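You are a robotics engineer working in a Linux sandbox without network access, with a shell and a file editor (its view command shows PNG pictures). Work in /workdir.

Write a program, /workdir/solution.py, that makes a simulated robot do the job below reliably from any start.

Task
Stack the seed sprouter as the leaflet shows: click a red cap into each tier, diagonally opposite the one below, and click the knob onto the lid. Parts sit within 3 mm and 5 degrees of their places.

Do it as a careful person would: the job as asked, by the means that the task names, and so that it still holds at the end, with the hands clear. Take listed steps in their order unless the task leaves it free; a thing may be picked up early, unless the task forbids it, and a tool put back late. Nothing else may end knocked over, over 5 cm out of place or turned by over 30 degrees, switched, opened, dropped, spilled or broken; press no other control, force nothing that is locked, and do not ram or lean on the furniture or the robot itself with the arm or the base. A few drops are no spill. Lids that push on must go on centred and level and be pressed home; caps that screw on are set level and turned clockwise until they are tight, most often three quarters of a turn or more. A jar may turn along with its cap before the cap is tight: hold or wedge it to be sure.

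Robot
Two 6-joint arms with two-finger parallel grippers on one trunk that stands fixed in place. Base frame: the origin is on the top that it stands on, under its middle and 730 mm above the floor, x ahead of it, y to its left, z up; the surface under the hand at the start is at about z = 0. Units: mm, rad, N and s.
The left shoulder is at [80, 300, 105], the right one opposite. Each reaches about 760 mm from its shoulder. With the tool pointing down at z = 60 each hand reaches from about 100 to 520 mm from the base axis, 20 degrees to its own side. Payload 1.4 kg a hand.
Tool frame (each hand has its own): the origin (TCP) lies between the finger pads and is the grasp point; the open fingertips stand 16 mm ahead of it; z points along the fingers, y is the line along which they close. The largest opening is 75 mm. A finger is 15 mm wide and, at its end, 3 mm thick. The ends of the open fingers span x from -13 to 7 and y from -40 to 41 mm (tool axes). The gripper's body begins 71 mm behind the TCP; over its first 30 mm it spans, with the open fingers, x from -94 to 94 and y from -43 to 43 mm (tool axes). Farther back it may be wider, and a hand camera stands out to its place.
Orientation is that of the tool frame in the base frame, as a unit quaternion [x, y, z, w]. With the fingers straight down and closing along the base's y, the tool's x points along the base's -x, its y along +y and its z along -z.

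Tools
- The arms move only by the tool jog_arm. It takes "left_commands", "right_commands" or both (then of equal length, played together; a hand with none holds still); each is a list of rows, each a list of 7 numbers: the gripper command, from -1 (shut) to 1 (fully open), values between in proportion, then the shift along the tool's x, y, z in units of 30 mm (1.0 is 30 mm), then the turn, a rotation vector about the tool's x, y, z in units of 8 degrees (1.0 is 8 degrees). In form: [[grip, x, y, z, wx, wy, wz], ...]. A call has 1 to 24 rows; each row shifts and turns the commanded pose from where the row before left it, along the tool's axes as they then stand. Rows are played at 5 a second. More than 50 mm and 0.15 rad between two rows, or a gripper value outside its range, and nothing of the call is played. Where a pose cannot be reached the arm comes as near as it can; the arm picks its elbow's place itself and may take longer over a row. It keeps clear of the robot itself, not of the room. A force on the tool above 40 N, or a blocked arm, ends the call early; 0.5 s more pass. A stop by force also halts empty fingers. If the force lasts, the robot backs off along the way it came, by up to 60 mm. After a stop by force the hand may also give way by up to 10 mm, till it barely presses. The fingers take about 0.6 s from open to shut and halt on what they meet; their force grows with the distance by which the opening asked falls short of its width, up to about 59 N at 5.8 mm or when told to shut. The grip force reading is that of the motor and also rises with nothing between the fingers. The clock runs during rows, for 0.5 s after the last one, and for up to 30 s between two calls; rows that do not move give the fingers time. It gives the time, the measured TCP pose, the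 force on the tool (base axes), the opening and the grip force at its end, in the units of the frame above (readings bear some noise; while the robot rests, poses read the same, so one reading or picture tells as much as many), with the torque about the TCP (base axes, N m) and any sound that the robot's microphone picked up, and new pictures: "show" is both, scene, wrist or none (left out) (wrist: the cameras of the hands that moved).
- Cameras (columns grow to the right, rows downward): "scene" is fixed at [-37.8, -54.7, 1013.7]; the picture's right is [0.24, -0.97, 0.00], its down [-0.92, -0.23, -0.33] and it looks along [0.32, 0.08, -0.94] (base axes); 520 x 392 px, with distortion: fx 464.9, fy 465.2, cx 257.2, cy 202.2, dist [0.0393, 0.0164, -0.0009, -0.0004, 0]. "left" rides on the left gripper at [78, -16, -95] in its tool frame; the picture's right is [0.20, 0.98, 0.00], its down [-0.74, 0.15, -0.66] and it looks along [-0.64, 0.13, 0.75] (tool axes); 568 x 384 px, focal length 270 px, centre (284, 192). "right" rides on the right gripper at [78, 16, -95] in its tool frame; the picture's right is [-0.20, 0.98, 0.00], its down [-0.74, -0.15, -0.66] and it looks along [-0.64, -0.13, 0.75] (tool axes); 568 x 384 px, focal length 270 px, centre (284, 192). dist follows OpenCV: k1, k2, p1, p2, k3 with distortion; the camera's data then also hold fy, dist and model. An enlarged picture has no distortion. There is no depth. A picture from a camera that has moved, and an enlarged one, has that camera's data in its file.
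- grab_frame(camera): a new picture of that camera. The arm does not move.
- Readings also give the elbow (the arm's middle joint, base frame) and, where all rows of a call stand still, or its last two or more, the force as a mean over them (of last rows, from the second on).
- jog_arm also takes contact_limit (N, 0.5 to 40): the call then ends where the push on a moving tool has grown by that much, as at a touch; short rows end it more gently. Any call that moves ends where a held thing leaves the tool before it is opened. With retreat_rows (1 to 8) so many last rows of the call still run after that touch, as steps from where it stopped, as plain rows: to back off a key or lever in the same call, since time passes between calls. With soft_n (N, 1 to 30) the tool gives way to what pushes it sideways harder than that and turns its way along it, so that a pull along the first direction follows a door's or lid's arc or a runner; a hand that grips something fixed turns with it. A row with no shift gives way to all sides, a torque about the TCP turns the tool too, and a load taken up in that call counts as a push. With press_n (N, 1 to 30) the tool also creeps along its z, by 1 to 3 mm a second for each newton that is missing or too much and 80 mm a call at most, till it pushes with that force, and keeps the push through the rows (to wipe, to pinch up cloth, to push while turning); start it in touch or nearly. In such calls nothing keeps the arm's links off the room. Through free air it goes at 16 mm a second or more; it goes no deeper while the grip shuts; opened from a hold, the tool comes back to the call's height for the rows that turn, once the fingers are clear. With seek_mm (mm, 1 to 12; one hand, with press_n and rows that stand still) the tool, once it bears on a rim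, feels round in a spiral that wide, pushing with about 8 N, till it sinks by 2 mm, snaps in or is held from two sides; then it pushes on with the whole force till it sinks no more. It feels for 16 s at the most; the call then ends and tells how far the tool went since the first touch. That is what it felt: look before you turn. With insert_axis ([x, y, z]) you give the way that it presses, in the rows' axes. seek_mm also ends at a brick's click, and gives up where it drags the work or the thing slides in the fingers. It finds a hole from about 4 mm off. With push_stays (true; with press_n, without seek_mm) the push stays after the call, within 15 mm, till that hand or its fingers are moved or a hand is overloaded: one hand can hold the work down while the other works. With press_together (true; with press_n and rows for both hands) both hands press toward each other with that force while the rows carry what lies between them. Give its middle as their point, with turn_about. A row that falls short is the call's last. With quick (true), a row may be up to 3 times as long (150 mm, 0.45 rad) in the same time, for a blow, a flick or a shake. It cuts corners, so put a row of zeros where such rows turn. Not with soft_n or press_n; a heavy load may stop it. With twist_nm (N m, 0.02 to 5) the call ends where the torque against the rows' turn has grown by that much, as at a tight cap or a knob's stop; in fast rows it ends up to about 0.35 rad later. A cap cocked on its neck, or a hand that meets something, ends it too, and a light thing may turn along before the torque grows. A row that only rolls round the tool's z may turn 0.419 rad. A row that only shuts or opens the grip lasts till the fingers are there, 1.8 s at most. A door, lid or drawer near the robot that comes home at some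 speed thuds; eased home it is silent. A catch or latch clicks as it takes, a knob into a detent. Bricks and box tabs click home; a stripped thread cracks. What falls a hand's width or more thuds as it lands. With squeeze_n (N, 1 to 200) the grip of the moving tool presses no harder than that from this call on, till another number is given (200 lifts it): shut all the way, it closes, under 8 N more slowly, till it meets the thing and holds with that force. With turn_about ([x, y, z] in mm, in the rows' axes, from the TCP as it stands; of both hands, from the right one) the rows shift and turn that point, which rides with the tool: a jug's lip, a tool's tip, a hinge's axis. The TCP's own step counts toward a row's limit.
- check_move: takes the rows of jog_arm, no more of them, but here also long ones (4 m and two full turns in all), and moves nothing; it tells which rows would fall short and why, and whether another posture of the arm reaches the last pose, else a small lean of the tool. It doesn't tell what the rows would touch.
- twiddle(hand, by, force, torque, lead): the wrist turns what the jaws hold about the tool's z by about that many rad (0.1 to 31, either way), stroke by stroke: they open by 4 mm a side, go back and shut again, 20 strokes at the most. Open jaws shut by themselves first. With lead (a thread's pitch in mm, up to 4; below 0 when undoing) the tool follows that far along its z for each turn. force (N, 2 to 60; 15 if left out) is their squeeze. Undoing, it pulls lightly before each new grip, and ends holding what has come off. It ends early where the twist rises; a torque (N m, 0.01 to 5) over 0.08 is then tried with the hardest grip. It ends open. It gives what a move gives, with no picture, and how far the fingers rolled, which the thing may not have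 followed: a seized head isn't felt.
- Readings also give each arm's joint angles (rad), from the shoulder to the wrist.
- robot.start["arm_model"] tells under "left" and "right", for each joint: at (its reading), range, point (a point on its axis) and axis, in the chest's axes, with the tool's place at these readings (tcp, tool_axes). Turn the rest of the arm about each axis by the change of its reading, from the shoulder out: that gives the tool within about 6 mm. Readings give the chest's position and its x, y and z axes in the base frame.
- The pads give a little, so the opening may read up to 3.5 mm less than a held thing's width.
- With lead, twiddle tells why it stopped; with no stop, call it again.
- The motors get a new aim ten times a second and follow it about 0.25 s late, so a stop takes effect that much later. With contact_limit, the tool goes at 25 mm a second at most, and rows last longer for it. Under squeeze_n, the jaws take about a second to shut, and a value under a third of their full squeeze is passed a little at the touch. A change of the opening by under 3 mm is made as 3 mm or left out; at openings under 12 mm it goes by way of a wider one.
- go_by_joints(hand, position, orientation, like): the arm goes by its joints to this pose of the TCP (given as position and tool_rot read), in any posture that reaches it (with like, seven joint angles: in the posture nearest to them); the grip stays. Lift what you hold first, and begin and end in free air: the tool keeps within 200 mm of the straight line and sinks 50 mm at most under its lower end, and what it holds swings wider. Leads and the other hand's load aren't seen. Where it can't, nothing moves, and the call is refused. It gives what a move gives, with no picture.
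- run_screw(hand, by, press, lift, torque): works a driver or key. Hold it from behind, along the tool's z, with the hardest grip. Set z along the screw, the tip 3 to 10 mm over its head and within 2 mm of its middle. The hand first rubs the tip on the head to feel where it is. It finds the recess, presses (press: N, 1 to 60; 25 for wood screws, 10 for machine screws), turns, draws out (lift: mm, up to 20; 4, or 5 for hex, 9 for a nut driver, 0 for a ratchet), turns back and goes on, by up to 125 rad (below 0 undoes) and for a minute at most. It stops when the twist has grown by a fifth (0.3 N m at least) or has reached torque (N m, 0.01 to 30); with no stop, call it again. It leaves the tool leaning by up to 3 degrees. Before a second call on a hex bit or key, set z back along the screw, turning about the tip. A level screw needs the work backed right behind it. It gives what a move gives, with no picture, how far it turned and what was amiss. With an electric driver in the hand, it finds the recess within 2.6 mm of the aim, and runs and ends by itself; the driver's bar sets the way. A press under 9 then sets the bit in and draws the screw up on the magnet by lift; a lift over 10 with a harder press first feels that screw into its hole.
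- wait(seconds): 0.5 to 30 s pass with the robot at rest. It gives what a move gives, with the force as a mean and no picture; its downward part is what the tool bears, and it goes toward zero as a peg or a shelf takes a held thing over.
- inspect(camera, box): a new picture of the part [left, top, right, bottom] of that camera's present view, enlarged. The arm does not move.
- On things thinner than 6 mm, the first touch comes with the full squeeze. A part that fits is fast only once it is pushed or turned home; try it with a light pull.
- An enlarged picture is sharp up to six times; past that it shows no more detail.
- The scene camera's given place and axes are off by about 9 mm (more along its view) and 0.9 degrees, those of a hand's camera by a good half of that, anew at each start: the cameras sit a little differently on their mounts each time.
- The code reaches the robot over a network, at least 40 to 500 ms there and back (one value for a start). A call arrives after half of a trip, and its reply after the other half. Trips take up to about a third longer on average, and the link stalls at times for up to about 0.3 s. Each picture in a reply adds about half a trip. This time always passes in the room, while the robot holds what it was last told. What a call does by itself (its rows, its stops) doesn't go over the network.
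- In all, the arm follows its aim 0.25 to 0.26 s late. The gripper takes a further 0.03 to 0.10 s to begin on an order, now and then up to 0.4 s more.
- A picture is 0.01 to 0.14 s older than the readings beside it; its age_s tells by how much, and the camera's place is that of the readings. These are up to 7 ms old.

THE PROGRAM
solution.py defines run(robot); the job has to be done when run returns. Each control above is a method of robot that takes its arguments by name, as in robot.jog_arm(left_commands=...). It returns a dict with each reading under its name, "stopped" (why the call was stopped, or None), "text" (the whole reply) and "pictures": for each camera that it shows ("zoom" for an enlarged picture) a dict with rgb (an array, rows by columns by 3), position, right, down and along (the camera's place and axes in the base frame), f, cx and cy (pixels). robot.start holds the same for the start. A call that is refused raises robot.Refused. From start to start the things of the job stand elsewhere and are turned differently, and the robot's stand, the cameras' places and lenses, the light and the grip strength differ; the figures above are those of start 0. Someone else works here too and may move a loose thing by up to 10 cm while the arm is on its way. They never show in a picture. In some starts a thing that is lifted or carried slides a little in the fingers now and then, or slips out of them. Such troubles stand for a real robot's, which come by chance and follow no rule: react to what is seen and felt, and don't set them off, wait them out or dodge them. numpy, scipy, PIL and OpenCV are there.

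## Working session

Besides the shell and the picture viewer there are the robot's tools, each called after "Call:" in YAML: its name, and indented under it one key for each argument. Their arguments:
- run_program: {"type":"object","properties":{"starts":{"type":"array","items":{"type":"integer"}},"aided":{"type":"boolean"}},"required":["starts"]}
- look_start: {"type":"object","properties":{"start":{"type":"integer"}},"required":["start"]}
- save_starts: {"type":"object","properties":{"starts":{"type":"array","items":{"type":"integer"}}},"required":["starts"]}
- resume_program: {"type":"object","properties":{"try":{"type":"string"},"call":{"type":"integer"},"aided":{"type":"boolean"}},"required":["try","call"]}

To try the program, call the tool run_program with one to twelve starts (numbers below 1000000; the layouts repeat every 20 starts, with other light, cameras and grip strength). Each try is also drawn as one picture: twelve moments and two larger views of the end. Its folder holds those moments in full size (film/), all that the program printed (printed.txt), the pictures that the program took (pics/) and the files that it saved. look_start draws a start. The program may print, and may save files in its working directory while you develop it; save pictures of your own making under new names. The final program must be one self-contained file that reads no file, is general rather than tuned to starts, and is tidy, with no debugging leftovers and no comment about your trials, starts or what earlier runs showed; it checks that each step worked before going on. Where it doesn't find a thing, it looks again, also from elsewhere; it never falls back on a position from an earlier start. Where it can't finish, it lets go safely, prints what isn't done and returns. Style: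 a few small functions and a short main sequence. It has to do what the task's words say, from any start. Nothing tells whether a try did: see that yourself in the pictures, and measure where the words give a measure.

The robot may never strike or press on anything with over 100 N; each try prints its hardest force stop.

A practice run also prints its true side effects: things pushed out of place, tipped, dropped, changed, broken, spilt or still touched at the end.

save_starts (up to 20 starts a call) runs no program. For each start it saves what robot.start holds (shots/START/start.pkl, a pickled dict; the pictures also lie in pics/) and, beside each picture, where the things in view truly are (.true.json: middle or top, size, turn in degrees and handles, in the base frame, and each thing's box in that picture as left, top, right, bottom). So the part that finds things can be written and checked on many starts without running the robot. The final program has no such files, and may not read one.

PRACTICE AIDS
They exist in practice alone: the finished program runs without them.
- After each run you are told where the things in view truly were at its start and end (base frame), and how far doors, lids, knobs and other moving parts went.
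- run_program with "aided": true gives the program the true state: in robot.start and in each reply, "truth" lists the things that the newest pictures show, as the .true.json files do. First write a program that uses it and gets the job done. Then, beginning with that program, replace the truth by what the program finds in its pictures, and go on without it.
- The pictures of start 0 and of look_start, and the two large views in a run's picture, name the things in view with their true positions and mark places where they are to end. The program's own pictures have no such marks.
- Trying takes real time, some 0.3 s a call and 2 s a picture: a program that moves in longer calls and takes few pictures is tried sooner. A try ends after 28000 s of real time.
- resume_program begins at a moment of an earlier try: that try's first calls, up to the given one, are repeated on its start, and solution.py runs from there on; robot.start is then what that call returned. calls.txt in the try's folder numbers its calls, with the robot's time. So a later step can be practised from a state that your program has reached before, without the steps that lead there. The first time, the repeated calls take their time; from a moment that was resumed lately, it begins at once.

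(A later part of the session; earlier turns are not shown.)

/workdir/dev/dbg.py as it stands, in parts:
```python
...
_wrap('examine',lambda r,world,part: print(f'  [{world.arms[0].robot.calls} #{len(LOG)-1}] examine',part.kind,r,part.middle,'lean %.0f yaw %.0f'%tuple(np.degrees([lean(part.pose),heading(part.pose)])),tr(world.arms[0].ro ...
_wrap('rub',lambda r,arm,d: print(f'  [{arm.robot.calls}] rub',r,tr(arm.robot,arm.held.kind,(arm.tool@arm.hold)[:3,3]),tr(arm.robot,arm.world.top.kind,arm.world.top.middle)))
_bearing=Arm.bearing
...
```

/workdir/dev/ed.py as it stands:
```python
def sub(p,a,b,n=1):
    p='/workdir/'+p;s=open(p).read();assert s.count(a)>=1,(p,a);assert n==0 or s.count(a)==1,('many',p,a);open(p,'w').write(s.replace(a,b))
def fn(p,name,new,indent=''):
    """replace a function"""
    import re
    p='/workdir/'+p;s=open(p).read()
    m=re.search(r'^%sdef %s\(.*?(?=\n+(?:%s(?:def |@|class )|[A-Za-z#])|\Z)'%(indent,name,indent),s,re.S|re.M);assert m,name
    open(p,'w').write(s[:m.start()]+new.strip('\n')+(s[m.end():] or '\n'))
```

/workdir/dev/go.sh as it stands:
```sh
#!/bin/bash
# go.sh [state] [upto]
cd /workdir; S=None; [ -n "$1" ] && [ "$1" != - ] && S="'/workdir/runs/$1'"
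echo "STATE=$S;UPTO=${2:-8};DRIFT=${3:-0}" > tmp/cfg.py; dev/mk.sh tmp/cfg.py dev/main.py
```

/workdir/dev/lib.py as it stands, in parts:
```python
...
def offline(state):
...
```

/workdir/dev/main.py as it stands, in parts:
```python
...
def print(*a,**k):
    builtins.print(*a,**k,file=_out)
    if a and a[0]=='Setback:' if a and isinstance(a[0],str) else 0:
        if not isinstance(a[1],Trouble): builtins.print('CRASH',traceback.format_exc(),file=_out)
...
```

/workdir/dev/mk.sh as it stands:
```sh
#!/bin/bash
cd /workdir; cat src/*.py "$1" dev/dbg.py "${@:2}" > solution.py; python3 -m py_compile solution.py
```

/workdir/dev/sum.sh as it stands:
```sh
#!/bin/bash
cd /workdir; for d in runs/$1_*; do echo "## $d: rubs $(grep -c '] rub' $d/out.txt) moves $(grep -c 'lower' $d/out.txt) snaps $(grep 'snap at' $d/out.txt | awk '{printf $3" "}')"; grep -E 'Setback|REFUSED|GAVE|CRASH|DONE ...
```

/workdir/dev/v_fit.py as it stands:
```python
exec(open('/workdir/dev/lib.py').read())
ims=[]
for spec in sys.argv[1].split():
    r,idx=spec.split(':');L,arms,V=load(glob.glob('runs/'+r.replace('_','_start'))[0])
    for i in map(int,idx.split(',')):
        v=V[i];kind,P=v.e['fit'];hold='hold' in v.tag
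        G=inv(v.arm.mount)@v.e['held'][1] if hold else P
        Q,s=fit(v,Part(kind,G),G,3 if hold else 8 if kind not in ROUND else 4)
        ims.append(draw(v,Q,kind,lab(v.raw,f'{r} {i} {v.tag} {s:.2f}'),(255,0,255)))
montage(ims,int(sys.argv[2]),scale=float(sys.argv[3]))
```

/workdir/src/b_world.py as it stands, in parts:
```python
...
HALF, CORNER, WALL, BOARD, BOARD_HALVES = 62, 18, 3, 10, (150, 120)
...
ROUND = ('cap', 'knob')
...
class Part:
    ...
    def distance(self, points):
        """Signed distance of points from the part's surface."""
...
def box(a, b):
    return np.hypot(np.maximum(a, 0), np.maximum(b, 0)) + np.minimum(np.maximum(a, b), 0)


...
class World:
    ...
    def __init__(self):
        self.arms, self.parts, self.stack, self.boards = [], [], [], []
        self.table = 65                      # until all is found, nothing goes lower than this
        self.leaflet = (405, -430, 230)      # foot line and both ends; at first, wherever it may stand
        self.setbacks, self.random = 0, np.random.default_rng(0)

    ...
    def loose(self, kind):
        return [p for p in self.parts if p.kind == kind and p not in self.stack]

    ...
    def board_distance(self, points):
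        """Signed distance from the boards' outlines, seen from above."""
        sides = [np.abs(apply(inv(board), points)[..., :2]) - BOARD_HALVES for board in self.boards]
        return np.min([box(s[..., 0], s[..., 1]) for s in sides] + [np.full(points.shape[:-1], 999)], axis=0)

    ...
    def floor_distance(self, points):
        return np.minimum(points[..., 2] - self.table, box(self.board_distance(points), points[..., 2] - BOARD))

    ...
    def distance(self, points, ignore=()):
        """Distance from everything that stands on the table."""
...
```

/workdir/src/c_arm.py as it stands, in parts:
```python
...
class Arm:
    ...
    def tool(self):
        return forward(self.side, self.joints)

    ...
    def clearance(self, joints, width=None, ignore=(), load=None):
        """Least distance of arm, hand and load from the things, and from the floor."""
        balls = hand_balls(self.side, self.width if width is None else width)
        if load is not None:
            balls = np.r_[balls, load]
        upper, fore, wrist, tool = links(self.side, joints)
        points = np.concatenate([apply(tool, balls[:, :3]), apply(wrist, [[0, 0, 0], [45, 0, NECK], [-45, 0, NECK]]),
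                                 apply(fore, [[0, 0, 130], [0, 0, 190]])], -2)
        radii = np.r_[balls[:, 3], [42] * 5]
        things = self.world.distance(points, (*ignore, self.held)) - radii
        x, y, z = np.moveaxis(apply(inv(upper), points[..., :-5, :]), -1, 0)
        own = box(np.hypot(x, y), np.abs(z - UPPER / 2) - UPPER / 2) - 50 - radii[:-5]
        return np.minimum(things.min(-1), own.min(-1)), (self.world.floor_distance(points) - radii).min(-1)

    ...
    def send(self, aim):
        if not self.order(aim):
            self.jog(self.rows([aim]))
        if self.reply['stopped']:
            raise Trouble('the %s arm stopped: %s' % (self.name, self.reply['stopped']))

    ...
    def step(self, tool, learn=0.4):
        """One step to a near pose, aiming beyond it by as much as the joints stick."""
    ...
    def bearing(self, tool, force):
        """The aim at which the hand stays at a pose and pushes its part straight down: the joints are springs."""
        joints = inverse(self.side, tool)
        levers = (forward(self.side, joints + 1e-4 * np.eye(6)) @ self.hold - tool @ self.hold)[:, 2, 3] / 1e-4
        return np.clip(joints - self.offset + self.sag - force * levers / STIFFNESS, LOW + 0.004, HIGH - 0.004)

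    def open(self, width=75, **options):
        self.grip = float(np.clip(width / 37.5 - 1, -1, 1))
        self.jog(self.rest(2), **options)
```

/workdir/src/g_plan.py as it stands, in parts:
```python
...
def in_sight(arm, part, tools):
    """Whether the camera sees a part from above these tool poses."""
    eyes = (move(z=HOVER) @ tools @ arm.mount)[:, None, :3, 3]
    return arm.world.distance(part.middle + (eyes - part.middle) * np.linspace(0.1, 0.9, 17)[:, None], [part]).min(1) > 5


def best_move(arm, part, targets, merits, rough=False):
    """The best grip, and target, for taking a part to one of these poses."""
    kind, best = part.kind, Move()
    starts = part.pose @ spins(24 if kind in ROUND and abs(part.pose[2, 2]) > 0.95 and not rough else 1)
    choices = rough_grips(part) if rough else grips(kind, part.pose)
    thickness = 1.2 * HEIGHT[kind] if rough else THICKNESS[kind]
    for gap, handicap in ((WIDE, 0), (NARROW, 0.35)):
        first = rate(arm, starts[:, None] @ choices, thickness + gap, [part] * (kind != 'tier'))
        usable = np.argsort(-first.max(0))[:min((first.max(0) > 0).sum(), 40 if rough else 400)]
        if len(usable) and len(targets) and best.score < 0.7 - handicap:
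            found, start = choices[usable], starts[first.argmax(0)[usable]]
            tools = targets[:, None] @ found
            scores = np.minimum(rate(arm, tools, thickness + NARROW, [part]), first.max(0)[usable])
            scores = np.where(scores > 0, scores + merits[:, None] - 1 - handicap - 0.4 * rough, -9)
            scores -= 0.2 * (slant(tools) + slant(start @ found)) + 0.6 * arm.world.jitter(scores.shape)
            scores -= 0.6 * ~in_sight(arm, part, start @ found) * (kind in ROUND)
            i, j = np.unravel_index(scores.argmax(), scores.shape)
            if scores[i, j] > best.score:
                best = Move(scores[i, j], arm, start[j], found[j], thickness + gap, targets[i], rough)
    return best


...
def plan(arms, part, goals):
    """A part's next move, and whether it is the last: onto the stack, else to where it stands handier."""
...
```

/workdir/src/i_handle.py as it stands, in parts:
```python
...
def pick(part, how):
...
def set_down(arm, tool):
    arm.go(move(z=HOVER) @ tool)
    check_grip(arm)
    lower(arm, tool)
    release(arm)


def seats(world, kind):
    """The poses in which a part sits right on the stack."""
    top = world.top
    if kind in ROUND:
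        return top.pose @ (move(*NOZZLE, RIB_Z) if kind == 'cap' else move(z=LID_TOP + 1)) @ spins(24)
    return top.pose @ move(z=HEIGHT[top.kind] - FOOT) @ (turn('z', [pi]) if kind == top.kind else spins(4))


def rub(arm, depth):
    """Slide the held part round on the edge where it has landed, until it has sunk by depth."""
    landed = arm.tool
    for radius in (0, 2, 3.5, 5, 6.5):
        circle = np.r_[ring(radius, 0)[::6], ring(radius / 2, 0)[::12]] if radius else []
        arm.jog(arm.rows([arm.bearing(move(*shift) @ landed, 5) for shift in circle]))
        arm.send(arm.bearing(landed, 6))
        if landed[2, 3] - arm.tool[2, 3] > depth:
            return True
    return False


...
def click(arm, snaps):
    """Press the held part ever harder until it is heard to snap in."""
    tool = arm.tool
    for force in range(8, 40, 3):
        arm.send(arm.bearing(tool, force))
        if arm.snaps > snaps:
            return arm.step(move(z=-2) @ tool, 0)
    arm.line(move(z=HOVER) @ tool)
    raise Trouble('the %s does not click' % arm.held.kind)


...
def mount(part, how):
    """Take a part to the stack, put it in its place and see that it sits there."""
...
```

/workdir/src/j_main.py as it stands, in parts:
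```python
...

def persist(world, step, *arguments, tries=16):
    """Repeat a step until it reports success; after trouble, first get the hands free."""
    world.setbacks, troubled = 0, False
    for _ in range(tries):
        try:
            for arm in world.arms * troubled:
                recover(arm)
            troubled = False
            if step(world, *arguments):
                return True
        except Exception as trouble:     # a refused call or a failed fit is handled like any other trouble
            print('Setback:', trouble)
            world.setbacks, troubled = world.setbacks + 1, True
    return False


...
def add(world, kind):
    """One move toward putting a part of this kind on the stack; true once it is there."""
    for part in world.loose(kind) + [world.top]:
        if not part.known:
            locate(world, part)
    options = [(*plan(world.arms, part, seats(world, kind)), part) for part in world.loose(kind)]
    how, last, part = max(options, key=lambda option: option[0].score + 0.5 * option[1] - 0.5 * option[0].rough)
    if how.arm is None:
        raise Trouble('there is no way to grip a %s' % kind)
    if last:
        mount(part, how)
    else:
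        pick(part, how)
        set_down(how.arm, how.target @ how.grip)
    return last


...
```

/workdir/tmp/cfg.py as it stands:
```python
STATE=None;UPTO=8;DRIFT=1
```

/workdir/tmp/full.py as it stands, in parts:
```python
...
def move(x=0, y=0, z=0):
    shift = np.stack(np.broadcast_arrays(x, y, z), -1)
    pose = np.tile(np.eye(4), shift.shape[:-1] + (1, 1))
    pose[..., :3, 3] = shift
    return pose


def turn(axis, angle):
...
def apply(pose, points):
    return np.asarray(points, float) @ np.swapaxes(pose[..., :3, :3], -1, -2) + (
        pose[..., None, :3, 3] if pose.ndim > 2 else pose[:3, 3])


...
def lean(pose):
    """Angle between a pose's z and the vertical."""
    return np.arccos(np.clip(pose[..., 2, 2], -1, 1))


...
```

```bash
cd /workdir && cat > tmp/e.py <<'E'
exec(open('/workdir/dev/ed.py').read())
sub('src/c_arm.py','''        things = self.world.distance(points, (*ignore, self.held)) - radii
''','''        other_arm = norm(points[..., :2] - [50, -285 * self.side], axis=-1) - 95
        things = np.minimum(self.world.distance(points, (*ignore, self.held)), other_arm) - radii
''')
sub('src/b_world.py','box(self.board_distance(points), points[..., 2] - BOARD))','box(self.board_distance(points) - 3, points[..., 2] - BOARD))')
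sub('src/b_world.py','self.setbacks, self.random = 0, np.random.default_rng(0)','self.setbacks, self.failed_grips, self.random = 0, [], np.random.default_rng(0)')
sub('src/g_plan.py','''def best_move(arm''','''def failures(world, tools):
    """How often a grip at about these tool poses has gone wrong."""
    return sum(np.abs((tools - other)[:, :3] / [0.35, 0.35, 0.35, 15]).max((1, 2)) < 1 for other in world.failed_grips)


def best_move(arm''')
sub('src/g_plan.py','''            scores -= 0.6 * ~in_sight(arm, part, start @ found) * (kind in ROUND)
''','''            scores -= 0.6 * (failures(arm.world, start @ found) + 1.0 * (kind in ROUND) * ~in_sight(arm, part, start @ found))
''')
sub('src/j_main.py','''    if last:
        mount(part, how)
    else:
        pick(part, how)
        set_down(how.arm, how.target @ how.grip)
''','''    world.failed_grips.append(how.start @ how.grip)
    if last:
        mount(part, how)
    else:
        pick(part, how)
        set_down(how.arm, how.target @ how.grip)
    world.failed_grips.pop()
''')
sub('src/j_main.py','world.setbacks, troubled = 0, False','world.setbacks, world.failed_grips, troubled = 0, [], False')
sub('src/j_main.py','tries=16','tries=24')
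fn('src/i_handle.py','rub','''
def rub(arm, depth):
    """Slide the held part in a spiral on the edge where it has landed, until it has sunk by depth."""
    landed = arm.tool
    for i in range(45):
        arm.send(arm.bearing(move(*apply(turn('z', 0.7 * i), [min(i, 2 + 0.11 * i), 0, 0])) @ landed, 5))
        if landed[2, 3] - arm.tool[2, 3] > depth:
            return True
    arm.step(landed, 0)
    return False
''')
sub('src/i_handle.py','return arm.step(move(z=-2) @ tool, 0)','return arm.send(arm.bearing(tool, 0))')
sub('dev/dbg.py',"print(f'  [{arm.robot.calls}] rub',r,","print(f'  [{arm.robot.calls}] rub',r,(arm.tool-arm.robot.pushed[1])[:3,3],")
E
python3 tmp/e.py; cat > tmp/q.py <<'E'
exec(open('/workdir/dev/lib.py').read())
def say(m,last,part):
    if not m.arm: print('none');return
    print('PLAN',part.kind,m.arm.name,'%.2f'%m.score,'last' if last else 'lean %.0f'%np.degrees(lean(m.target)),'rough' if m.rough else '','w',m.width,'from',part.middle,'to',m.target[:3,3],'y',(m.start@m.grip)[:3,1],'z',(m.start@m.grip)[:3,2])
w,A=offline('runs/029_start48/s5.pkl');p=w.loose('cap')[0];w.failed_grips=[]
for i in range(6):
    m,last=plan(A,p,seats(w,'cap'));say(m,last,p)
    if m.arm: w.failed_grips.append(m.start@m.grip)
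w,A=offline('runs/029_start78/s1.pkl');w.failed_grips=[]
for p in w.loose('cap'): say(*plan(A,p,seats(w,'cap')),p)
E
python3 tmp/q.py; grep -h -B4 "left the tool; the" runs/02[5-9]*/out.txt | grep -E "confirm|check_hold" | awk '{print $3,$4}' | sort | uniq -c; ls -d runs/02[5-9]* | wc -l
```

```text
PLAN cap right 0.23 lean 90 rough w 50.4 from [ 187.24 -376.2    10.49] to [ 260.   -460.      8.98] y [-0.17  0.98 -0.  ] z [ 0.  0. -1.]
PLAN cap right -0.08 lean 90 rough w 50.4 from [ 187.24 -376.2    10.49] to [ 260.   -460.      8.98] y [0.2  0.97 0.14] z [-0.15  0.17 -0.98]
PLAN cap right -0.21 lean 90 rough w 50.4 from [ 187.24 -376.2    10.49] to [ 260.   -460.      8.98] y [-0.17  0.98 -0.  ] z [ 0.49  0.09 -0.87]
PLAN cap right -0.37 lean 90 rough w 50.4 from [ 187.24 -376.2    10.49] to [ 260.   -460.      8.98] y [-0.17  0.98 -0.  ] z [ 0.  0. -1.]
PLAN cap right -0.68 lean 90 rough w 50.4 from [ 187.24 -376.2    10.49] to [ 260.   -460.      8.98] y [0.2  0.97 0.14] z [-0.15  0.17 -0.98]
PLAN cap right -0.81 lean 90 rough w 50.4 from [ 187.24 -376.2    10.49] to [ 260.   -460.      8.98] y [-0.17  0.98 -0.  ] z [ 0.49  0.09 -0.87]
PLAN cap left 0.62 lean 90  w 42 from [139.59 230.33  23.42] to [290.   200.    18.98] y [ 0.99 -0.16  0.  ] z [ 0.01  0.04 -1.  ]
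PLAN cap right 0.60 lean 5  w 42 from [393.2  103.75  18.31] to [320.    50.    10.78] y [-0.99 -0.13  0.  ] z [-0.09  0.72 -0.69]
PLAN cap right 0.60 lean 5  w 42 from [  83.79 -534.96   12.72] to [ 365.   -400.      0.78] y [-0.51 -0.86  0.  ] z [ 0.52 -0.31 -0.8 ]
      5 check_hold knob
      2 check_hold lid
     14 confirm cap
      3 confirm knob
      4 confirm lid
      5 confirm tier
26
```

```bash
cd /workdir && dev/go.sh - 8 0
```

```text
(no output)
```

Call:
run_program:
  starts: [48,49,50,52,53,57,58,59]
  aided: true

```text
start 48: the program ran to its end; ended at 1106 s after 685 calls; force stops 0; side effects: none; picture: runs/030_start48/film.png
truly, at the start (base frame, mm): sprouter base middle [301.0, -32.0, 25.0], turned -40.0 degrees; sprouting tier middle [249.0, 261.0, 32.0], turned -76.0 degrees; sprouting tier middle [451.0, 362.0, 32.0], turned 161.0 degrees; sprouting tier middle [268.0, -252.0, 32.0], turned -90.0 degrees; sprouter lid middle [428.0, -268.0, 22.0], turned 83.0 degrees; siphon cap middle [222.0, 371.0, 19.0], turned -178.0 degrees; siphon cap middle [305.0, 411.0, 19.0], turned 173.0 degrees; siphon cap middle [179.0, -376.0, 9.0], turned 150.0 degrees; sprouter knob middle [345.0, -405.0, 24.0], turned 31.0 degrees; sprouter lid board middle [345.0, -300.0, 5.0], turned -90.0 degrees; sprouter tray board middle [325.0, 309.0, 5.0], turned -78.0 degrees; leaflet middle [610.0, 0.0, 133.0], turned -90.0 degrees
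truly, at the end (base frame, mm): sprouter base middle [299.0, -31.0, 25.0], turned -40.0 degrees; sprouting tier middle [297.0, -32.0, 102.0], turned -130.0 degrees; sprouting tier middle [297.0, -32.0, 139.0], turned 50.0 degrees; sprouting tier middle [298.0, -31.0, 65.0], turned 50.0 degrees; sprouter lid middle [296.0, -32.0, 166.0], turned 140.0 degrees; siphon cap middle [295.0, 8.0, 58.0], turned 47.0 degrees; sprouter knob middle [296.0, -32.0, 179.0], turned 16.0 degrees; sprouter tray board middle [326.0, 309.0, 5.0], turned -78.0 degrees; sprouter lid board middle [345.0, -300.0, 5.0], turned -90.0 degrees
DONE

start 49: the program ran to its end; ended at 1284 s after 819 calls; force stops 0; side effects: none; picture: runs/030_start49/film.png
truly, at the start (base frame, mm): sprouter base middle [288.0, -172.0, 25.0], turned -9.0 degrees; sprouting tier middle [255.0, 79.0, 32.0], turned 20.0 degrees; sprouting tier middle [418.0, 225.0, 32.0], turned 175.0 degrees; sprouting tier middle [276.0, -459.0, 32.0], turned -81.0 degrees; sprouter lid middle [422.0, -402.0, 22.0], turned -90.0 degrees; siphon cap middle [199.0, 224.0, 19.0], turned -20.0 degrees; siphon cap middle [308.0, 262.0, 19.0], turned 171.0 degrees; siphon cap middle [174.0, -501.0, 9.0], turned 12.0 degrees; sprouter knob middle [414.0, -535.0, 24.0], turned -57.0 degrees; sprouter tray board middle [342.0, 159.0, 5.0], turned -91.0 degrees; sprouter lid board middle [345.0, -450.0, 5.0], turned -90.0 degrees; leaflet middle [610.0, -150.0, 133.0], turned -90.0 degrees
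truly, at the end (base frame, mm): sprouter base middle [286.0, -171.0, 25.0], turned -8.0 degrees; sprouting tier middle [285.0, -173.0, 102.0], turned -98.0 degrees; sprouting tier middle [285.0, -174.0, 139.0], turned 82.0 degrees; sprouting tier middle [285.0, -172.0, 65.0], turned 82.0 degrees; sprouter lid middle [284.0, -174.0, 166.0], turned -98.0 degrees; sprouter knob middle [284.0, -174.0, 179.0], turned 47.0 degrees; sprouter lid board middle [345.0, -450.0, 5.0], turned -90.0 degrees
DONE

start 50: the program ran to its end; ended at 1062 s after 652 calls; force stops 0; side effects: none; picture: runs/030_start50/film.png
truly, at the start (base frame, mm): sprouter base middle [230.0, -228.0, 25.0], turned 12.0 degrees; sprouting tier middle [256.0, 31.0, 32.0], turned -92.0 degrees; sprouting tier middle [410.0, 26.0, 32.0], turned -92.0 degrees; sprouting tier middle [246.0, -470.0, 32.0], turned -93.0 degrees; sprouter lid middle [400.0, -478.0, 22.0], turned -93.0 degrees; siphon cap middle [204.0, 161.0, 19.0], turned -19.0 degrees; siphon cap middle [386.0, 148.0, 19.0], turned -90.0 degrees; siphon cap middle [154.0, -555.0, 9.0], turned -121.0 degrees; sprouter knob middle [322.0, -589.0, 24.0], turned -116.0 degrees; leaflet middle [610.0, -200.0, 133.0], turned -90.0 degrees; sprouter tray board middle [334.0, 76.0, 5.0], turned -92.0 degrees; sprouter lid board middle [321.0, -522.0, 5.0], turned -93.0 degrees
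truly, at the end (base frame, mm): sprouter base middle [229.0, -227.0, 25.0], turned 12.0 degrees; sprouting tier middle [229.0, -226.0, 65.0], turned 12.0 degrees; sprouting tier middle [228.0, -226.0, 102.0], turned -168.0 degrees; sprouting tier middle [227.0, -225.0, 139.0], turned 13.0 degrees; sprouter lid middle [227.0, -225.0, 166.0], turned -77.0 degrees; siphon cap middle [207.0, -259.0, 95.0], turned -125.0 degrees; sprouter knob middle [227.0, -225.0, 179.0], turned -97.0 degrees; sprouter lid board middle [321.0, -522.0, 5.0], turned -93.0 degrees
DONE

start 52: the program ran to its end; ended at 1380 s after 797 calls; force stops 0; side effects: none; picture: runs/030_start52/film.png
truly, at the start (base frame, mm): sprouter base middle [245.0, -27.0, 25.0], turned -36.0 degrees; sprouting tier middle [249.0, 255.0, 32.0], turned 13.0 degrees; sprouting tier middle [421.0, 354.0, 32.0], turned -13.0 degrees; sprouting tier middle [256.0, -363.0, 32.0], turned 2.0 degrees; sprouter lid middle [418.0, -227.0, 22.0], turned -2.0 degrees; siphon cap middle [245.0, 443.0, 9.0], turned 172.0 degrees; siphon cap middle [428.0, 239.0, 19.0], turned 30.0 degrees; siphon cap middle [149.0, -331.0, 9.0], turned -58.0 degrees; sprouter knob middle [392.0, -374.0, 24.0], turned -155.0 degrees; sprouter tray board middle [345.0, 300.0, 5.0], turned -90.0 degrees; sprouter lid board middle [331.0, -294.0, 5.0], turned -88.0 degrees; leaflet middle [610.0, 0.0, 133.0], turned -90.0 degrees
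truly, at the end (base frame, mm): sprouter base middle [245.0, -28.0, 25.0], turned -37.0 degrees; sprouting tier middle [245.0, -29.0, 65.0], turned 54.0 degrees; sprouting tier middle [245.0, -30.0, 102.0], turned -127.0 degrees; sprouting tier middle [245.0, -31.0, 139.0], turned 54.0 degrees; sprouter lid middle [245.0, -32.0, 166.0], turned 53.0 degrees; siphon cap middle [239.0, 10.0, 58.0], turned -120.0 degrees; sprouter knob middle [245.0, -32.0, 179.0], turned 14.0 degrees; sprouter tray board middle [345.0, 300.0, 5.0], turned -90.0 degrees; sprouter lid board middle [331.0, -294.0, 5.0], turned -88.0 degrees
DONE

start 53: the program ran to its end; ended at 1300 s after 693 calls; force stops 0; side effects: none; picture: runs/030_start53/film.png
truly, at the start (base frame, mm): sprouter base middle [286.0, -90.0, 25.0], turned 130.0 degrees; sprouting tier middle [250.0, 184.0, 32.0], turned -94.0 degrees; sprouting tier middle [466.0, 230.0, 32.0], turned 107.0 degrees; sprouting tier middle [266.0, -393.0, 32.0], turned -93.0 degrees; sprouter lid middle [487.0, -462.0, 22.0], turned -145.0 degrees; siphon cap middle [249.0, 290.0, 19.0], turned 71.0 degrees; siphon cap middle [361.0, 324.0, 19.0], turned 97.0 degrees; siphon cap middle [214.0, -516.0, 19.0], turned -80.0 degrees; sprouter knob middle [357.0, -515.0, 24.0], turned 15.0 degrees; sprouter tray board middle [331.0, 226.0, 5.0], turned -94.0 degrees; sprouter lid board middle [341.0, -445.0, 5.0], turned -93.0 degrees; leaflet middle [606.0, -81.0, 133.0], turned -91.0 degrees
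truly, at the end (base frame, mm): sprouter base middle [318.0, -178.0, 25.0], turned 130.0 degrees; sprouting tier middle [317.0, -180.0, 102.0], turned -141.0 degrees; sprouting tier middle [316.0, -180.0, 139.0], turned 39.0 degrees; sprouting tier middle [317.0, -179.0, 65.0], turned 40.0 degrees; sprouter lid middle [315.0, -181.0, 166.0], turned -141.0 degrees; siphon cap middle [320.0, -141.0, 132.0], turned -138.0 degrees; sprouter knob middle [315.0, -181.0, 179.0], turned -171.0 degrees; sprouter lid board middle [341.0, -445.0, 5.0], turned -93.0 degrees; sprouter tray board middle [331.0, 226.0, 5.0], turned -94.0 degrees
DONE

start 57: the program ran to its end; ended at 1108 s after 756 calls; force stops 0; side effects: none; picture: runs/030_start57/film.png
truly, at the start (base frame, mm): sprouter base middle [304.0, -180.0, 25.0], turned -67.0 degrees; sprouting tier middle [248.0, 87.0, 32.0], turned -90.0 degrees; sprouting tier middle [402.0, 88.0, 32.0], turned -90.0 degrees; sprouting tier middle [254.0, -407.0, 32.0], turned -88.0 degrees; sprouter lid middle [457.0, -461.0, 22.0], turned 22.0 degrees; siphon cap middle [184.0, 198.0, 19.0], turned -1.0 degrees; siphon cap middle [389.0, 251.0, 19.0], turned 59.0 degrees; siphon cap middle [249.0, -504.0, 19.0], turned 90.0 degrees; sprouter knob middle [387.0, -587.0, 14.0], turned -177.0 degrees; sprouter tray board middle [324.0, 135.0, 5.0], turned -90.0 degrees; sprouter lid board middle [332.0, -452.0, 5.0], turned -88.0 degrees
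truly, at the end (base frame, mm): sprouter base middle [304.0, -180.0, 25.0], turned -67.0 degrees; sprouting tier middle [302.0, -179.0, 102.0], turned -157.0 degrees; sprouting tier middle [301.0, -179.0, 139.0], turned 23.0 degrees; sprouting tier middle [303.0, -179.0, 65.0], turned 23.0 degrees; sprouter lid middle [301.0, -179.0, 166.0], turned 23.0 degrees; siphon cap middle [318.0, -143.0, 58.0], turned 124.0 degrees; siphon cap middle [316.0, -143.0, 132.0], turned -166.0 degrees; sprouter knob middle [301.0, -179.0, 179.0], turned 78.0 degrees; sprouter lid board middle [332.0, -452.0, 5.0], turned -88.0 degrees
DONE

start 58: the program ran to its end; ended at 1160 s after 682 calls; force stops 0; side effects: none; picture: runs/030_start58/film.png
truly, at the start (base frame, mm): sprouter base middle [298.0, -275.0, 25.0], turned -36.0 degrees; sprouting tier middle [208.0, 81.0, 32.0], turned -94.0 degrees; sprouting tier middle [354.0, 13.0, 32.0], turned 165.0 degrees; sprouting tier middle [221.0, -525.0, 32.0], turned -86.0 degrees; sprouter lid middle [380.0, -621.0, 22.0], turned 83.0 degrees; siphon cap middle [159.0, 234.0, 19.0], turned 82.0 degrees; siphon cap middle [410.0, 112.0, 19.0], turned 99.0 degrees; siphon cap middle [109.0, -528.0, 9.0], turned -30.0 degrees; sprouter knob middle [354.0, -508.0, 24.0], turned 6.0 degrees; leaflet middle [560.0, -200.0, 133.0], turned -90.0 degrees; sprouter tray board middle [288.0, 123.0, 5.0], turned -94.0 degrees; sprouter lid board middle [301.0, -568.0, 5.0], turned -86.0 degrees
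truly, at the end (base frame, mm): sprouter base middle [296.0, -274.0, 25.0], turned -35.0 degrees; sprouting tier middle [293.0, -274.0, 139.0], turned 54.0 degrees; sprouting tier middle [294.0, -274.0, 102.0], turned -126.0 degrees; sprouting tier middle [295.0, -275.0, 65.0], turned 54.0 degrees; sprouter lid middle [292.0, -274.0, 166.0], turned 54.0 degrees; siphon cap middle [286.0, -235.0, 132.0], turned -96.0 degrees; sprouter knob middle [292.0, -274.0, 179.0], turned -17.0 degrees; sprouter lid board middle [301.0, -568.0, 5.0], turned -86.0 degrees
DONE

start 59: the program ran to its end; ended at 1156 s after 652 calls; force stops 0; side effects: none; picture: runs/030_start59/film.png
truly, at the start (base frame, mm): sprouter base middle [236.0, -147.0, 25.0], turned -113.0 degrees; sprouting tier middle [215.0, 205.0, 32.0], turned -88.0 degrees; sprouting tier middle [369.0, 212.0, 32.0], turned -88.0 degrees; sprouting tier middle [238.0, -350.0, 32.0], turned -90.0 degrees; sprouter lid middle [392.0, -351.0, 22.0], turned -90.0 degrees; siphon cap middle [151.0, 392.0, 11.0], turned 50.0 degrees; siphon cap middle [347.0, 338.0, 19.0], turned -15.0 degrees; sprouter knob middle [361.0, -456.0, 24.0], turned 32.0 degrees; sprouter tray board middle [290.0, 257.0, 5.0], turned -88.0 degrees; sprouter lid board middle [315.0, -399.0, 5.0], turned -90.0 degrees; leaflet middle [560.0, -50.0, 133.0], turned -90.0 degrees
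truly, at the end (base frame, mm): sprouter base middle [234.0, -146.0, 25.0], turned -112.0 degrees; sprouting tier middle [232.0, -146.0, 102.0], turned -112.0 degrees; sprouting tier middle [232.0, -146.0, 139.0], turned 68.0 degrees; sprouting tier middle [233.0, -146.0, 65.0], turned 68.0 degrees; sprouter lid middle [392.0, -351.0, 22.0], turned -90.0 degrees; siphon cap middle [226.0, -131.0, 95.0], turned 10.0 degrees; siphon cap middle [248.0, -183.0, 95.0], turned -37.0 degrees; sprouter knob middle [362.0, -456.0, 24.0], turned 32.0 degrees; sprouter lid board middle [315.0, -399.0, 5.0], turned -90.0 degrees; sprouter tray board middle [290.0, 257.0, 5.0], turned -88.0 degrees
GAVE UP 6 cap
```

```bash
cd /workdir && dev/sum.sh 030 130 4 | grep -v "^END\|says"; awk '/===== cap 4/{p=1} p' runs/030_start59/out.txt | cut -c1-165 | head -42
```

```text
## runs/030_start48: rubs 1 moves 13 snaps 17 14 17 17 
DONE calls 684 cpu 47
## runs/030_start49: rubs 1 moves 16 snaps 17 17 23 20 
Setback: the cap has shifted in the fingers
DONE calls 818 cpu 40
## runs/030_start50: rubs 0 moves 12 snaps 17 23 17 20 
DONE calls 651 cpu 31
## runs/030_start52: rubs 1 moves 14 snaps 20 17 23 17 
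Setback: the cap is not where it was
DONE calls 796 cpu 56
## runs/030_start53: rubs 3 moves 12 snaps 14 23 20 23 
  [150 #54] examine base False [291.4 -87.2  25.2] lean 0 yaw 40 ([318.0, -178.0, 25.0], 130.0, 0, [0.0, 50.0])
  [177 #66] examine base False [291.4 -87.2  25.2] lean 0 yaw 40 ([318.0, -178.0, 25.0], 130.0, 0, [0.0, 50.0])
Setback: the cap is not where it was
Setback: the cap is not where it was
## runs/030_start57: rubs 1 moves 14 snaps 20 17 23 26 
DONE calls 755 cpu 33
## runs/030_start58: rubs 2 moves 12 snaps 23 26 23 23 
DONE calls 681 cpu 38
## runs/030_start59: rubs 0 moves 9 snaps 17 17 
Setback: the right arm stopped on its way: stopped in row 24 (right hand): the held thing left the tool; the commanded pose is now
  [198 #66] examine tier False [ 229.5 -149.    27. ] lean 0 yaw 66 ([237.0, -153.0, 71.0], 60.0, 11, [34.0, 109.0])
===== cap 4
PLAN cap left 0.52 lean 90  w 42 from [198.1 221.2  24.4] to [215.  50.   9.] tilts -39 50
PLAN cap left 0.51 lean 5  w 42 from [343.7 341.8  18.2] to [245.   95.    0.8] tilts 46 -39
  [412 #91] confirm cap share 0.00 0.00 0.00 0.00 0.00 0.00 None w 42.5
Setback: the cap is not where it was
  [418 #93] examine cap False [198.1 221.2  24.4] lean 179 yaw 59 ([347.0, 336.0, 19.0], -92.0, 90, [8.0, 30.0])
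  [427 #97] examine cap False [636.  -19.6  17. ] lean 0 yaw 0 ([226.0, -130.0, 95.0], 10.0, 180, [84.0, 106.0])
  [429 #98] examine cap False [635.   30.6  17. ] lean 0 yaw 0 ([347.0, 336.0, 19.0], -92.0, 90, [8.0, 30.0])
  [437 #101] examine cap True [ 224.5 -133.1   94.1] lean 180 yaw 151 ([226.0, -130.0, 95.0], 10.0, 180, [84.0, 106.0])
PLAN none cap [ 224.5 -133.1   94.1]
PLAN cap left 0.51 lean 5  w 42 from [343.7 341.8  18.2] to [245.   95.    0.8] tilts 46 -39
  [443 #102] confirm cap share 0.88 [ 1.9 -2.7 -0.5 -0.3 -2.1 -0. ] w 42.2
  [466] lower cap rest -0.8 [1.5 0.3] ([252.0, 95.0, 12.0], -175.0, 5, [0.0, 24.0])
  [475 #104] examine cap True [248.4  94.3   9.7] lean 1 yaw -56 ([252.0, 94.0, 11.0], -175.0, 0, [0.0, 22.0])
PLAN none cap [ 224.5 -133.1   94.1]
PLAN cap right 0.92 last  w 42 from [248.4  94.3   9.7] to [ 244.8 -183.2   85.5] tilts 3 4
  [481 #105] confirm cap share 0.97 [-1.9 -0.3  3.4 -0.1 -1.1 -0.1] w 42.5
  [495 #106] check_hold cap share 1.00 [ 0.3  0.1  0.3  0.6 -0.   0. ] w 16.7
  [496 #107] confirm tier share 0.57 [ 0.5  0.2 -0.8 -0.3  0.  -0.2] w 16.7
  [510] lower cap rest -0.4 [-0.2  0.5] ([248.0, -183.0, 96.0], -37.0, 2, [85.0, 108.0])
    snap at 17 F [ 1.9 -0.8 13.5] moved [-0.5  0.6 -1.8] slack 0.35
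state s4.pkl at call 520
===== tier 5
PLAN tier left 0.99 lean 0  w 27 from [364.3 214.2  29.9] to [350. 230.  10.] tilts -0 0
  [526 #108] confirm tier share 0.96 [ 0.9  0.9 -0.3  0.7 -0.2  0. ] w 26.9
  [551] lower tier rest -3.1 [0.3 0.3] ([354.0, 226.0, 33.0], 0.0, 1, [10.0, 55.0])
  [558 #109] look tier share 0.91 [-0.7  0.   1.8  0.3  0.5  0.3] w 0.0
  [558 #109] examine tier True [349.5 230.3  30.2] lean 1 yaw 0 ([354.0, 226.0, 32.0], 0.0, 0, [10.0, 54.0])
PLAN tier left 0.79 last  w 27 from [349.5 230.3  30.2] to [ 229.9 -146.5  116.8] tilts 30 30
  [562 #110] confirm tier share 0.71 [ 1.3  1.7  1.1 -0.7 -0.2  0.3] w 26.9
  [566 #111] confirm tier share 0.79 [ 1.2 -0.1 -0.3 -0.   0.2  0. ] w 26.9
  [582 #112] check_hold tier share 0.88 [ 1.4 -0.4  0.7  0.  -0.6  0.1] w 2.7
  [594] lower tier rest 1.5 [0.5 0.8] ([232.0, -146.0, 102.0], -112.0, 0, [80.0, 124.0])
  [600 #113] confirm tier share 0.73 [-0.7 -0.3 -1.8  0.8  0.5 -0.1] w 14.6
state s5.pkl at call 600
===== cap 6
PLAN none cap [ 224.5 -133.1   94.1]
Setback: there is no way to grip a cap
PLAN none cap [ 224.5 -133.1   94.1]
Setback: there is no way to grip a cap
PLAN none cap [ 224.5 -133.1   94.1]
Setback: there is no way to grip a cap
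```

```bash
cd /workdir && awk '/state s0/{p=1} /===== cap 4/{p=0} p' runs/030_start59/out.txt | grep -v PLAN | cut -c1-165; grep -h examine runs/030_start59/out.txt | head -9 | tail -4 | cut -c1-150
```

```text
state s0.pkl at call 171
===== tier 1
  [175 #63] confirm base share 1.00 [ 0.9 -0.4 -0.1  0.7  0.   0.2] w 26.9
  [179 #64] confirm tier share 0.94 [-0.5 -1.7 -0.5  0.4 -0.1 -0.1] w 26.9
  [call 191 jog_arm says: stopped in row 24 (right hand): the held thing left the tool; the commanded pose is now the measured one ]
Setback: the right arm stopped on its way: stopped in row 24 (right hand): the held thing left the tool; the commanded pose is now the measured one
  [196 #65] look tier share 0.00 None w 0.0
  [198 #66] look tier share 0.00 None w 0.0
  [198 #66] examine tier False [ 229.5 -149.    27. ] lean 0 yaw 66 ([237.0, -153.0, 71.0], 60.0, 11, [34.0, 109.0])
  [202 #68] look tier share 1.00 [ 1.1 -1.5  0.6 -0.3 -0.5 -0.6] w 0.0
  [202 #68] examine tier True [ 234.6 -154.7   71. ] lean 10 yaw 60 ([237.0, -153.0, 71.0], 60.0, 11, [34.0, 109.0])
  [205 #69] confirm tier share 0.89 [-2.3 -1.   0.1  0.6  0.1  0.5] w 26.9
  [216 #70] check_hold tier share 0.86 [ 0.3  0.4 -0.   0.3  0.  -0.2] w 2.7
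  [225] lower tier rest 1.1 [-0.5 -0.2] ([234.0, -146.0, 67.0], 67.0, 1, [44.0, 90.0])
  [231 #71] confirm tier share 0.93 [-1.   0.1 -1.4  0.9 -0.2  0.3] w 14.6
state s1.pkl at call 231
===== cap 2
  [235 #72] confirm cap share 1.00 [-0.1  1.6  0.1 -0.6  0.1 -0. ] w 41.8
  [254] lower cap rest 0.1 [-0.6 -0.8] ([250.0, -462.0, 19.0], 170.0, 90, [10.0, 28.0])
  [263 #74] examine cap True [ 244.6 -462.5   21.3] lean 91 yaw -101 ([248.0, -461.0, 19.0], 169.0, 90, [8.0, 30.0])
  [267 #75] confirm cap share 0.98 [ 1.   2.5 -1.9 -0.  -0.2  0.2] w 42.2
  [call 276 jog_arm says: stopped in row 24 (left hand): the held thing left the tool; the commanded pose is now the measured one ]
Setback: the left arm stopped on its way: stopped in row 24 (left hand): the held thing left the tool; the commanded pose is now the measured one
  [283 #77] examine cap False [200.3 152.   26.2] lean 0 yaw 10 ([203.0, 216.0, 25.0], 35.0, 180, [14.0, 36.0])
  [289 #80] examine cap True [198.1 221.2  24.4] lean 179 yaw -1 ([203.0, 216.0, 25.0], 35.0, 180, [14.0, 36.0])
  [295 #81] confirm cap share 0.97 [-0.  -4.4 -1.2  0.2 -1.3 -0.2] w 41.5
  [315] lower cap rest -0.2 [ 1.4 -0.9] ([250.0, -472.0, 22.0], 161.0, 4, [10.0, 33.0])
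  [324 #83] examine cap True [ 246.3 -475.3   22.2] lean 1 yaw 58 ([249.0, -472.0, 21.0], 161.0, 0, [10.0, 32.0])
  [327 #84] confirm cap share 1.00 [-0.4  1.   0.5  0.3  0.6  0.2] w 41.8
  [341 #85] check_hold cap share 1.00 [ 0.  -0.5 -2.4 -0.4  0.5  0. ] w 16.7
  [342 #86] confirm tier share 0.62 [ 0.2  0.5 -0.1  0.6  0.  -0. ] w 16.7
  [355] lower cap rest 0.3 [-0.1  0. ] ([218.0, -109.0, 59.0], -128.0, 1, [48.0, 70.0])
    snap at 17 F [ 0.  -1.2 14.8] moved [ 0.1 -1.4 -2.1] slack 0.43
state s2.pkl at call 365
===== tier 3
  [368 #87] confirm tier share 0.85 [ 0.3 -0.7  0.1  0.6  0.   0.2] w 28.6
  [372 #88] confirm tier share 0.79 [-0.8 -2.1  3.8  0.6  0.4  0.2] w 28.6
  [388 #89] check_hold tier share 0.78 [-0.1 -0.5 -6.1  0.3 -0.   0.1] w 2.7
  [400] lower tier rest 1.2 [-0.2  0.7] ([234.0, -145.0, 65.0], 68.0, 0, [43.0, 87.0])
  [406 #90] confirm tier share 0.71 [-0.1 -0.3 -0.6 -0.6 -0.3 -0.3] w 14.6
state s3.pkl at call 406
  [158 #56] examine cap True [144.  394.4  13.7] lean 1 yaw 5 ([151.0, 392.0, 11.0], 50.0, 0, [0.0, 22.0])
  [162 #58] examine cap True [343.7 341.8  18.2] lean 90 yaw 178 ([347.0, 338.0, 19.0], -15.0, 90, [10.0, 28.0])
  [167 #60] examine cap True [ 108.5 -445.3   10.9] lean 90 yaw 95 ([113.0, -441.0, 9.0], -84.0, 90, [0.0, 18.0])
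  [171 #62] examine knob True [ 358.4 -459.9   25.2] lean 1 yaw 67 ([361.0, -456.0, 24.0], 32.0, 0, [10.0, 38.0])
```

```bash
cd /workdir && for r in 49 52 53; do grep -B2 -A1 "Setback: the cap" runs/030_start$r/out.txt | cut -c1-160; done; grep -h "] rub" runs/030*/out.txt | cut -c1-60;  grep -h -B3 "] rub" runs/030*/out.txt | grep lower | cut -c1-60
```

```text
  [655] lower cap rest 7.8 [ 0.9 -0.2] ([250.0, -143.0, 147.0], -154.0, 5, [135.0, 158.0])
  [656 #102] check_hold cap share 0.00 0.00 0.00 0.00 0.00 0.00 None w 16.8
Setback: the cap has shifted in the fingers
  [673] lower cap rest -6.0 [0.  0.2] ([246.0, -45.0, 12.0], -154.0, 4, [0.0, 23.0])
PLAN cap left 0.58 lean 12  w 42 from [201.4 449.4   8.3] to [245.  470.    1.9] tilts 42 -36
  [221 #69] confirm cap share 0.77 0.00 0.77 0.77 0.77 0.00 None w 41.6
Setback: the cap is not where it was
  [227 #71] examine cap True [203.  453.7   5.4] lean 95 yaw -92 ([245.0, 443.0, 9.0], 172.0, 90, [-4.0, 21.0])
PLAN cap right 0.98 lean 90  w 42 from [ 216.4 -511.8   21.5] to [ 230. -505.   19.] tilts 1 2
  [218 #73] confirm cap share 0.98 0.98 0.98 0.98 0.00 0.98 None w 41.6
Setback: the cap is not where it was
  [224 #75] examine cap True [ 220.3 -511.8   20.5] lean 90 yaw -81 ([216.0, -516.0, 19.0], 9.0, 90, [8.0, 30.0])
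--
PLAN cap left 0.30 lean 19  w 42 from [362.1 325.6  19.9] to [320.   65.    2.9] tilts 34 -37
  [394 #90] confirm cap share 0.97 0.00 0.00 0.97 0.97 0.97 None w 42.4
Setback: the cap is not where it was
  [400 #92] examine cap True [295.6 404.2   9.1] lean 91 yaw -79 ([297.0, 403.0, 9.0], -170.0, 90, [-4.0, 21.0])
  [667] rub True [-1.6 -2.5 -5.5] ([296.0, -33.0, 184.0], 17
  [640] rub False [-5.1  5.2  0.4] ([254.0, -142.0, 147.0], 
  [778] rub True [-4.3  0.  -4.3] ([245.0, -32.0, 187.0], 14
  [334] rub True [-1.1 -2.7 -4.2] ([321.0, -140.0, 68.0], -1
  [469] rub True [-1.2  0.7 -4.8] ([314.0, -218.0, 104.0], 9
  [673] rub True [-1.3 -1.2 -4.8] ([315.0, -181.0, 185.0], -
  [736] rub True [-2.1 -1.6 -5.2] ([300.0, -180.0, 185.0], 7
  [310] rub True [-1.2 -2.1 -4.3] ([288.0, -236.0, 66.0], -1
  [442] rub True [-2.5  2.6 -5. ] ([300.0, -314.0, 104.0], 7
  [665] lower knob rest 10.2 [ 0.8 -1.1] ([298.0, -30.0, 190
  [593] lower cap rest 10.6 [ 0.1 -0.6] ([253.0, -142.0, 147
  [732] lower knob rest 11.5 [0.1 1.1] ([245.0, -29.0, 191.0
  [331] lower cap rest 12.8 [ 0.1 -0. ] ([321.0, -138.0, 72.
  [467] lower cap rest 11.7 [0.8 0.2] ([314.0, -218.0, 109.0
  [671] lower knob rest 10.3 [-0.2 -0.5] ([316.0, -180.0, 19
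  [733] lower knob rest 9.4 [-0.2 -0.3] ([302.0, -179.0, 189
  [308] lower cap rest 11.7 [0.5 0.2] ([289.0, -234.0, 70.0]
  [432] lower cap rest 11.9 [-0.2  0. ] ([300.0, -315.0, 109
```

```bash
cd /workdir && grep -B8 "rub False" runs/030_start49/out.txt | cut -c1-140 | tail -7;  grep -A3 "rub False" runs/030_start49/out.txt | cut -c1-140 | tail -3; python3 dev/v_fit.py "030_49:98,101,102 030_52:69 030_53:73,90" 3 0.8
```

```text
PLAN cap right 0.69 last  w 42 from [276.  126.2  20.7] to [ 279.6 -142.   123.1] tilts 23 24
  [564 #96] confirm cap share 0.97 [ 0.8  3.9  3.4 -0.1 -0.4  0.1] w 42.0
  [580 #97] check_hold cap share 0.75 0.70 0.72 0.58 0.56 0.60 [ 6.  -0.6 -4.2 -0.4  1.8  0.1] w 16.8
  [581 #98] confirm tier share 0.93 [-1.1  3.3 -2.7  0.6  0.1 -0.1] w 16.8
  [593] lower cap rest 10.6 [ 0.1 -0.6] ([253.0, -142.0, 147.0], -154.0, 2, [136.0, 158.0])
  [594 #99] check_hold cap share 0.71 0.00 0.00 0.00 0.00 0.00 [ 2.8 -0.1 -2.2 -0.7  1.6  0. ] w 16.8
  [640] rub False [-5.1  5.2  0.4] ([254.0, -142.0, 147.0], -154.0, 2, [136.0, 158.0]) ([285.0, -174.0, 139.0], 82.0, 0, [117.0, 161.0])
  [643 #100] check_hold cap share 0.64 0.69 0.67 0.53 0.55 0.00 [ 0.6 -0.1 -0.4 -0.3  0.9 -0. ] w 16.8
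  [644 #101] confirm tier share 0.82 [ 0.7 -1.   0.1  0.5  0.  -0.3] w 16.8
  [655] lower cap rest 7.8 [ 0.9 -0.2] ([250.0, -143.0, 147.0], -154.0, 5, [135.0, 158.0])
```

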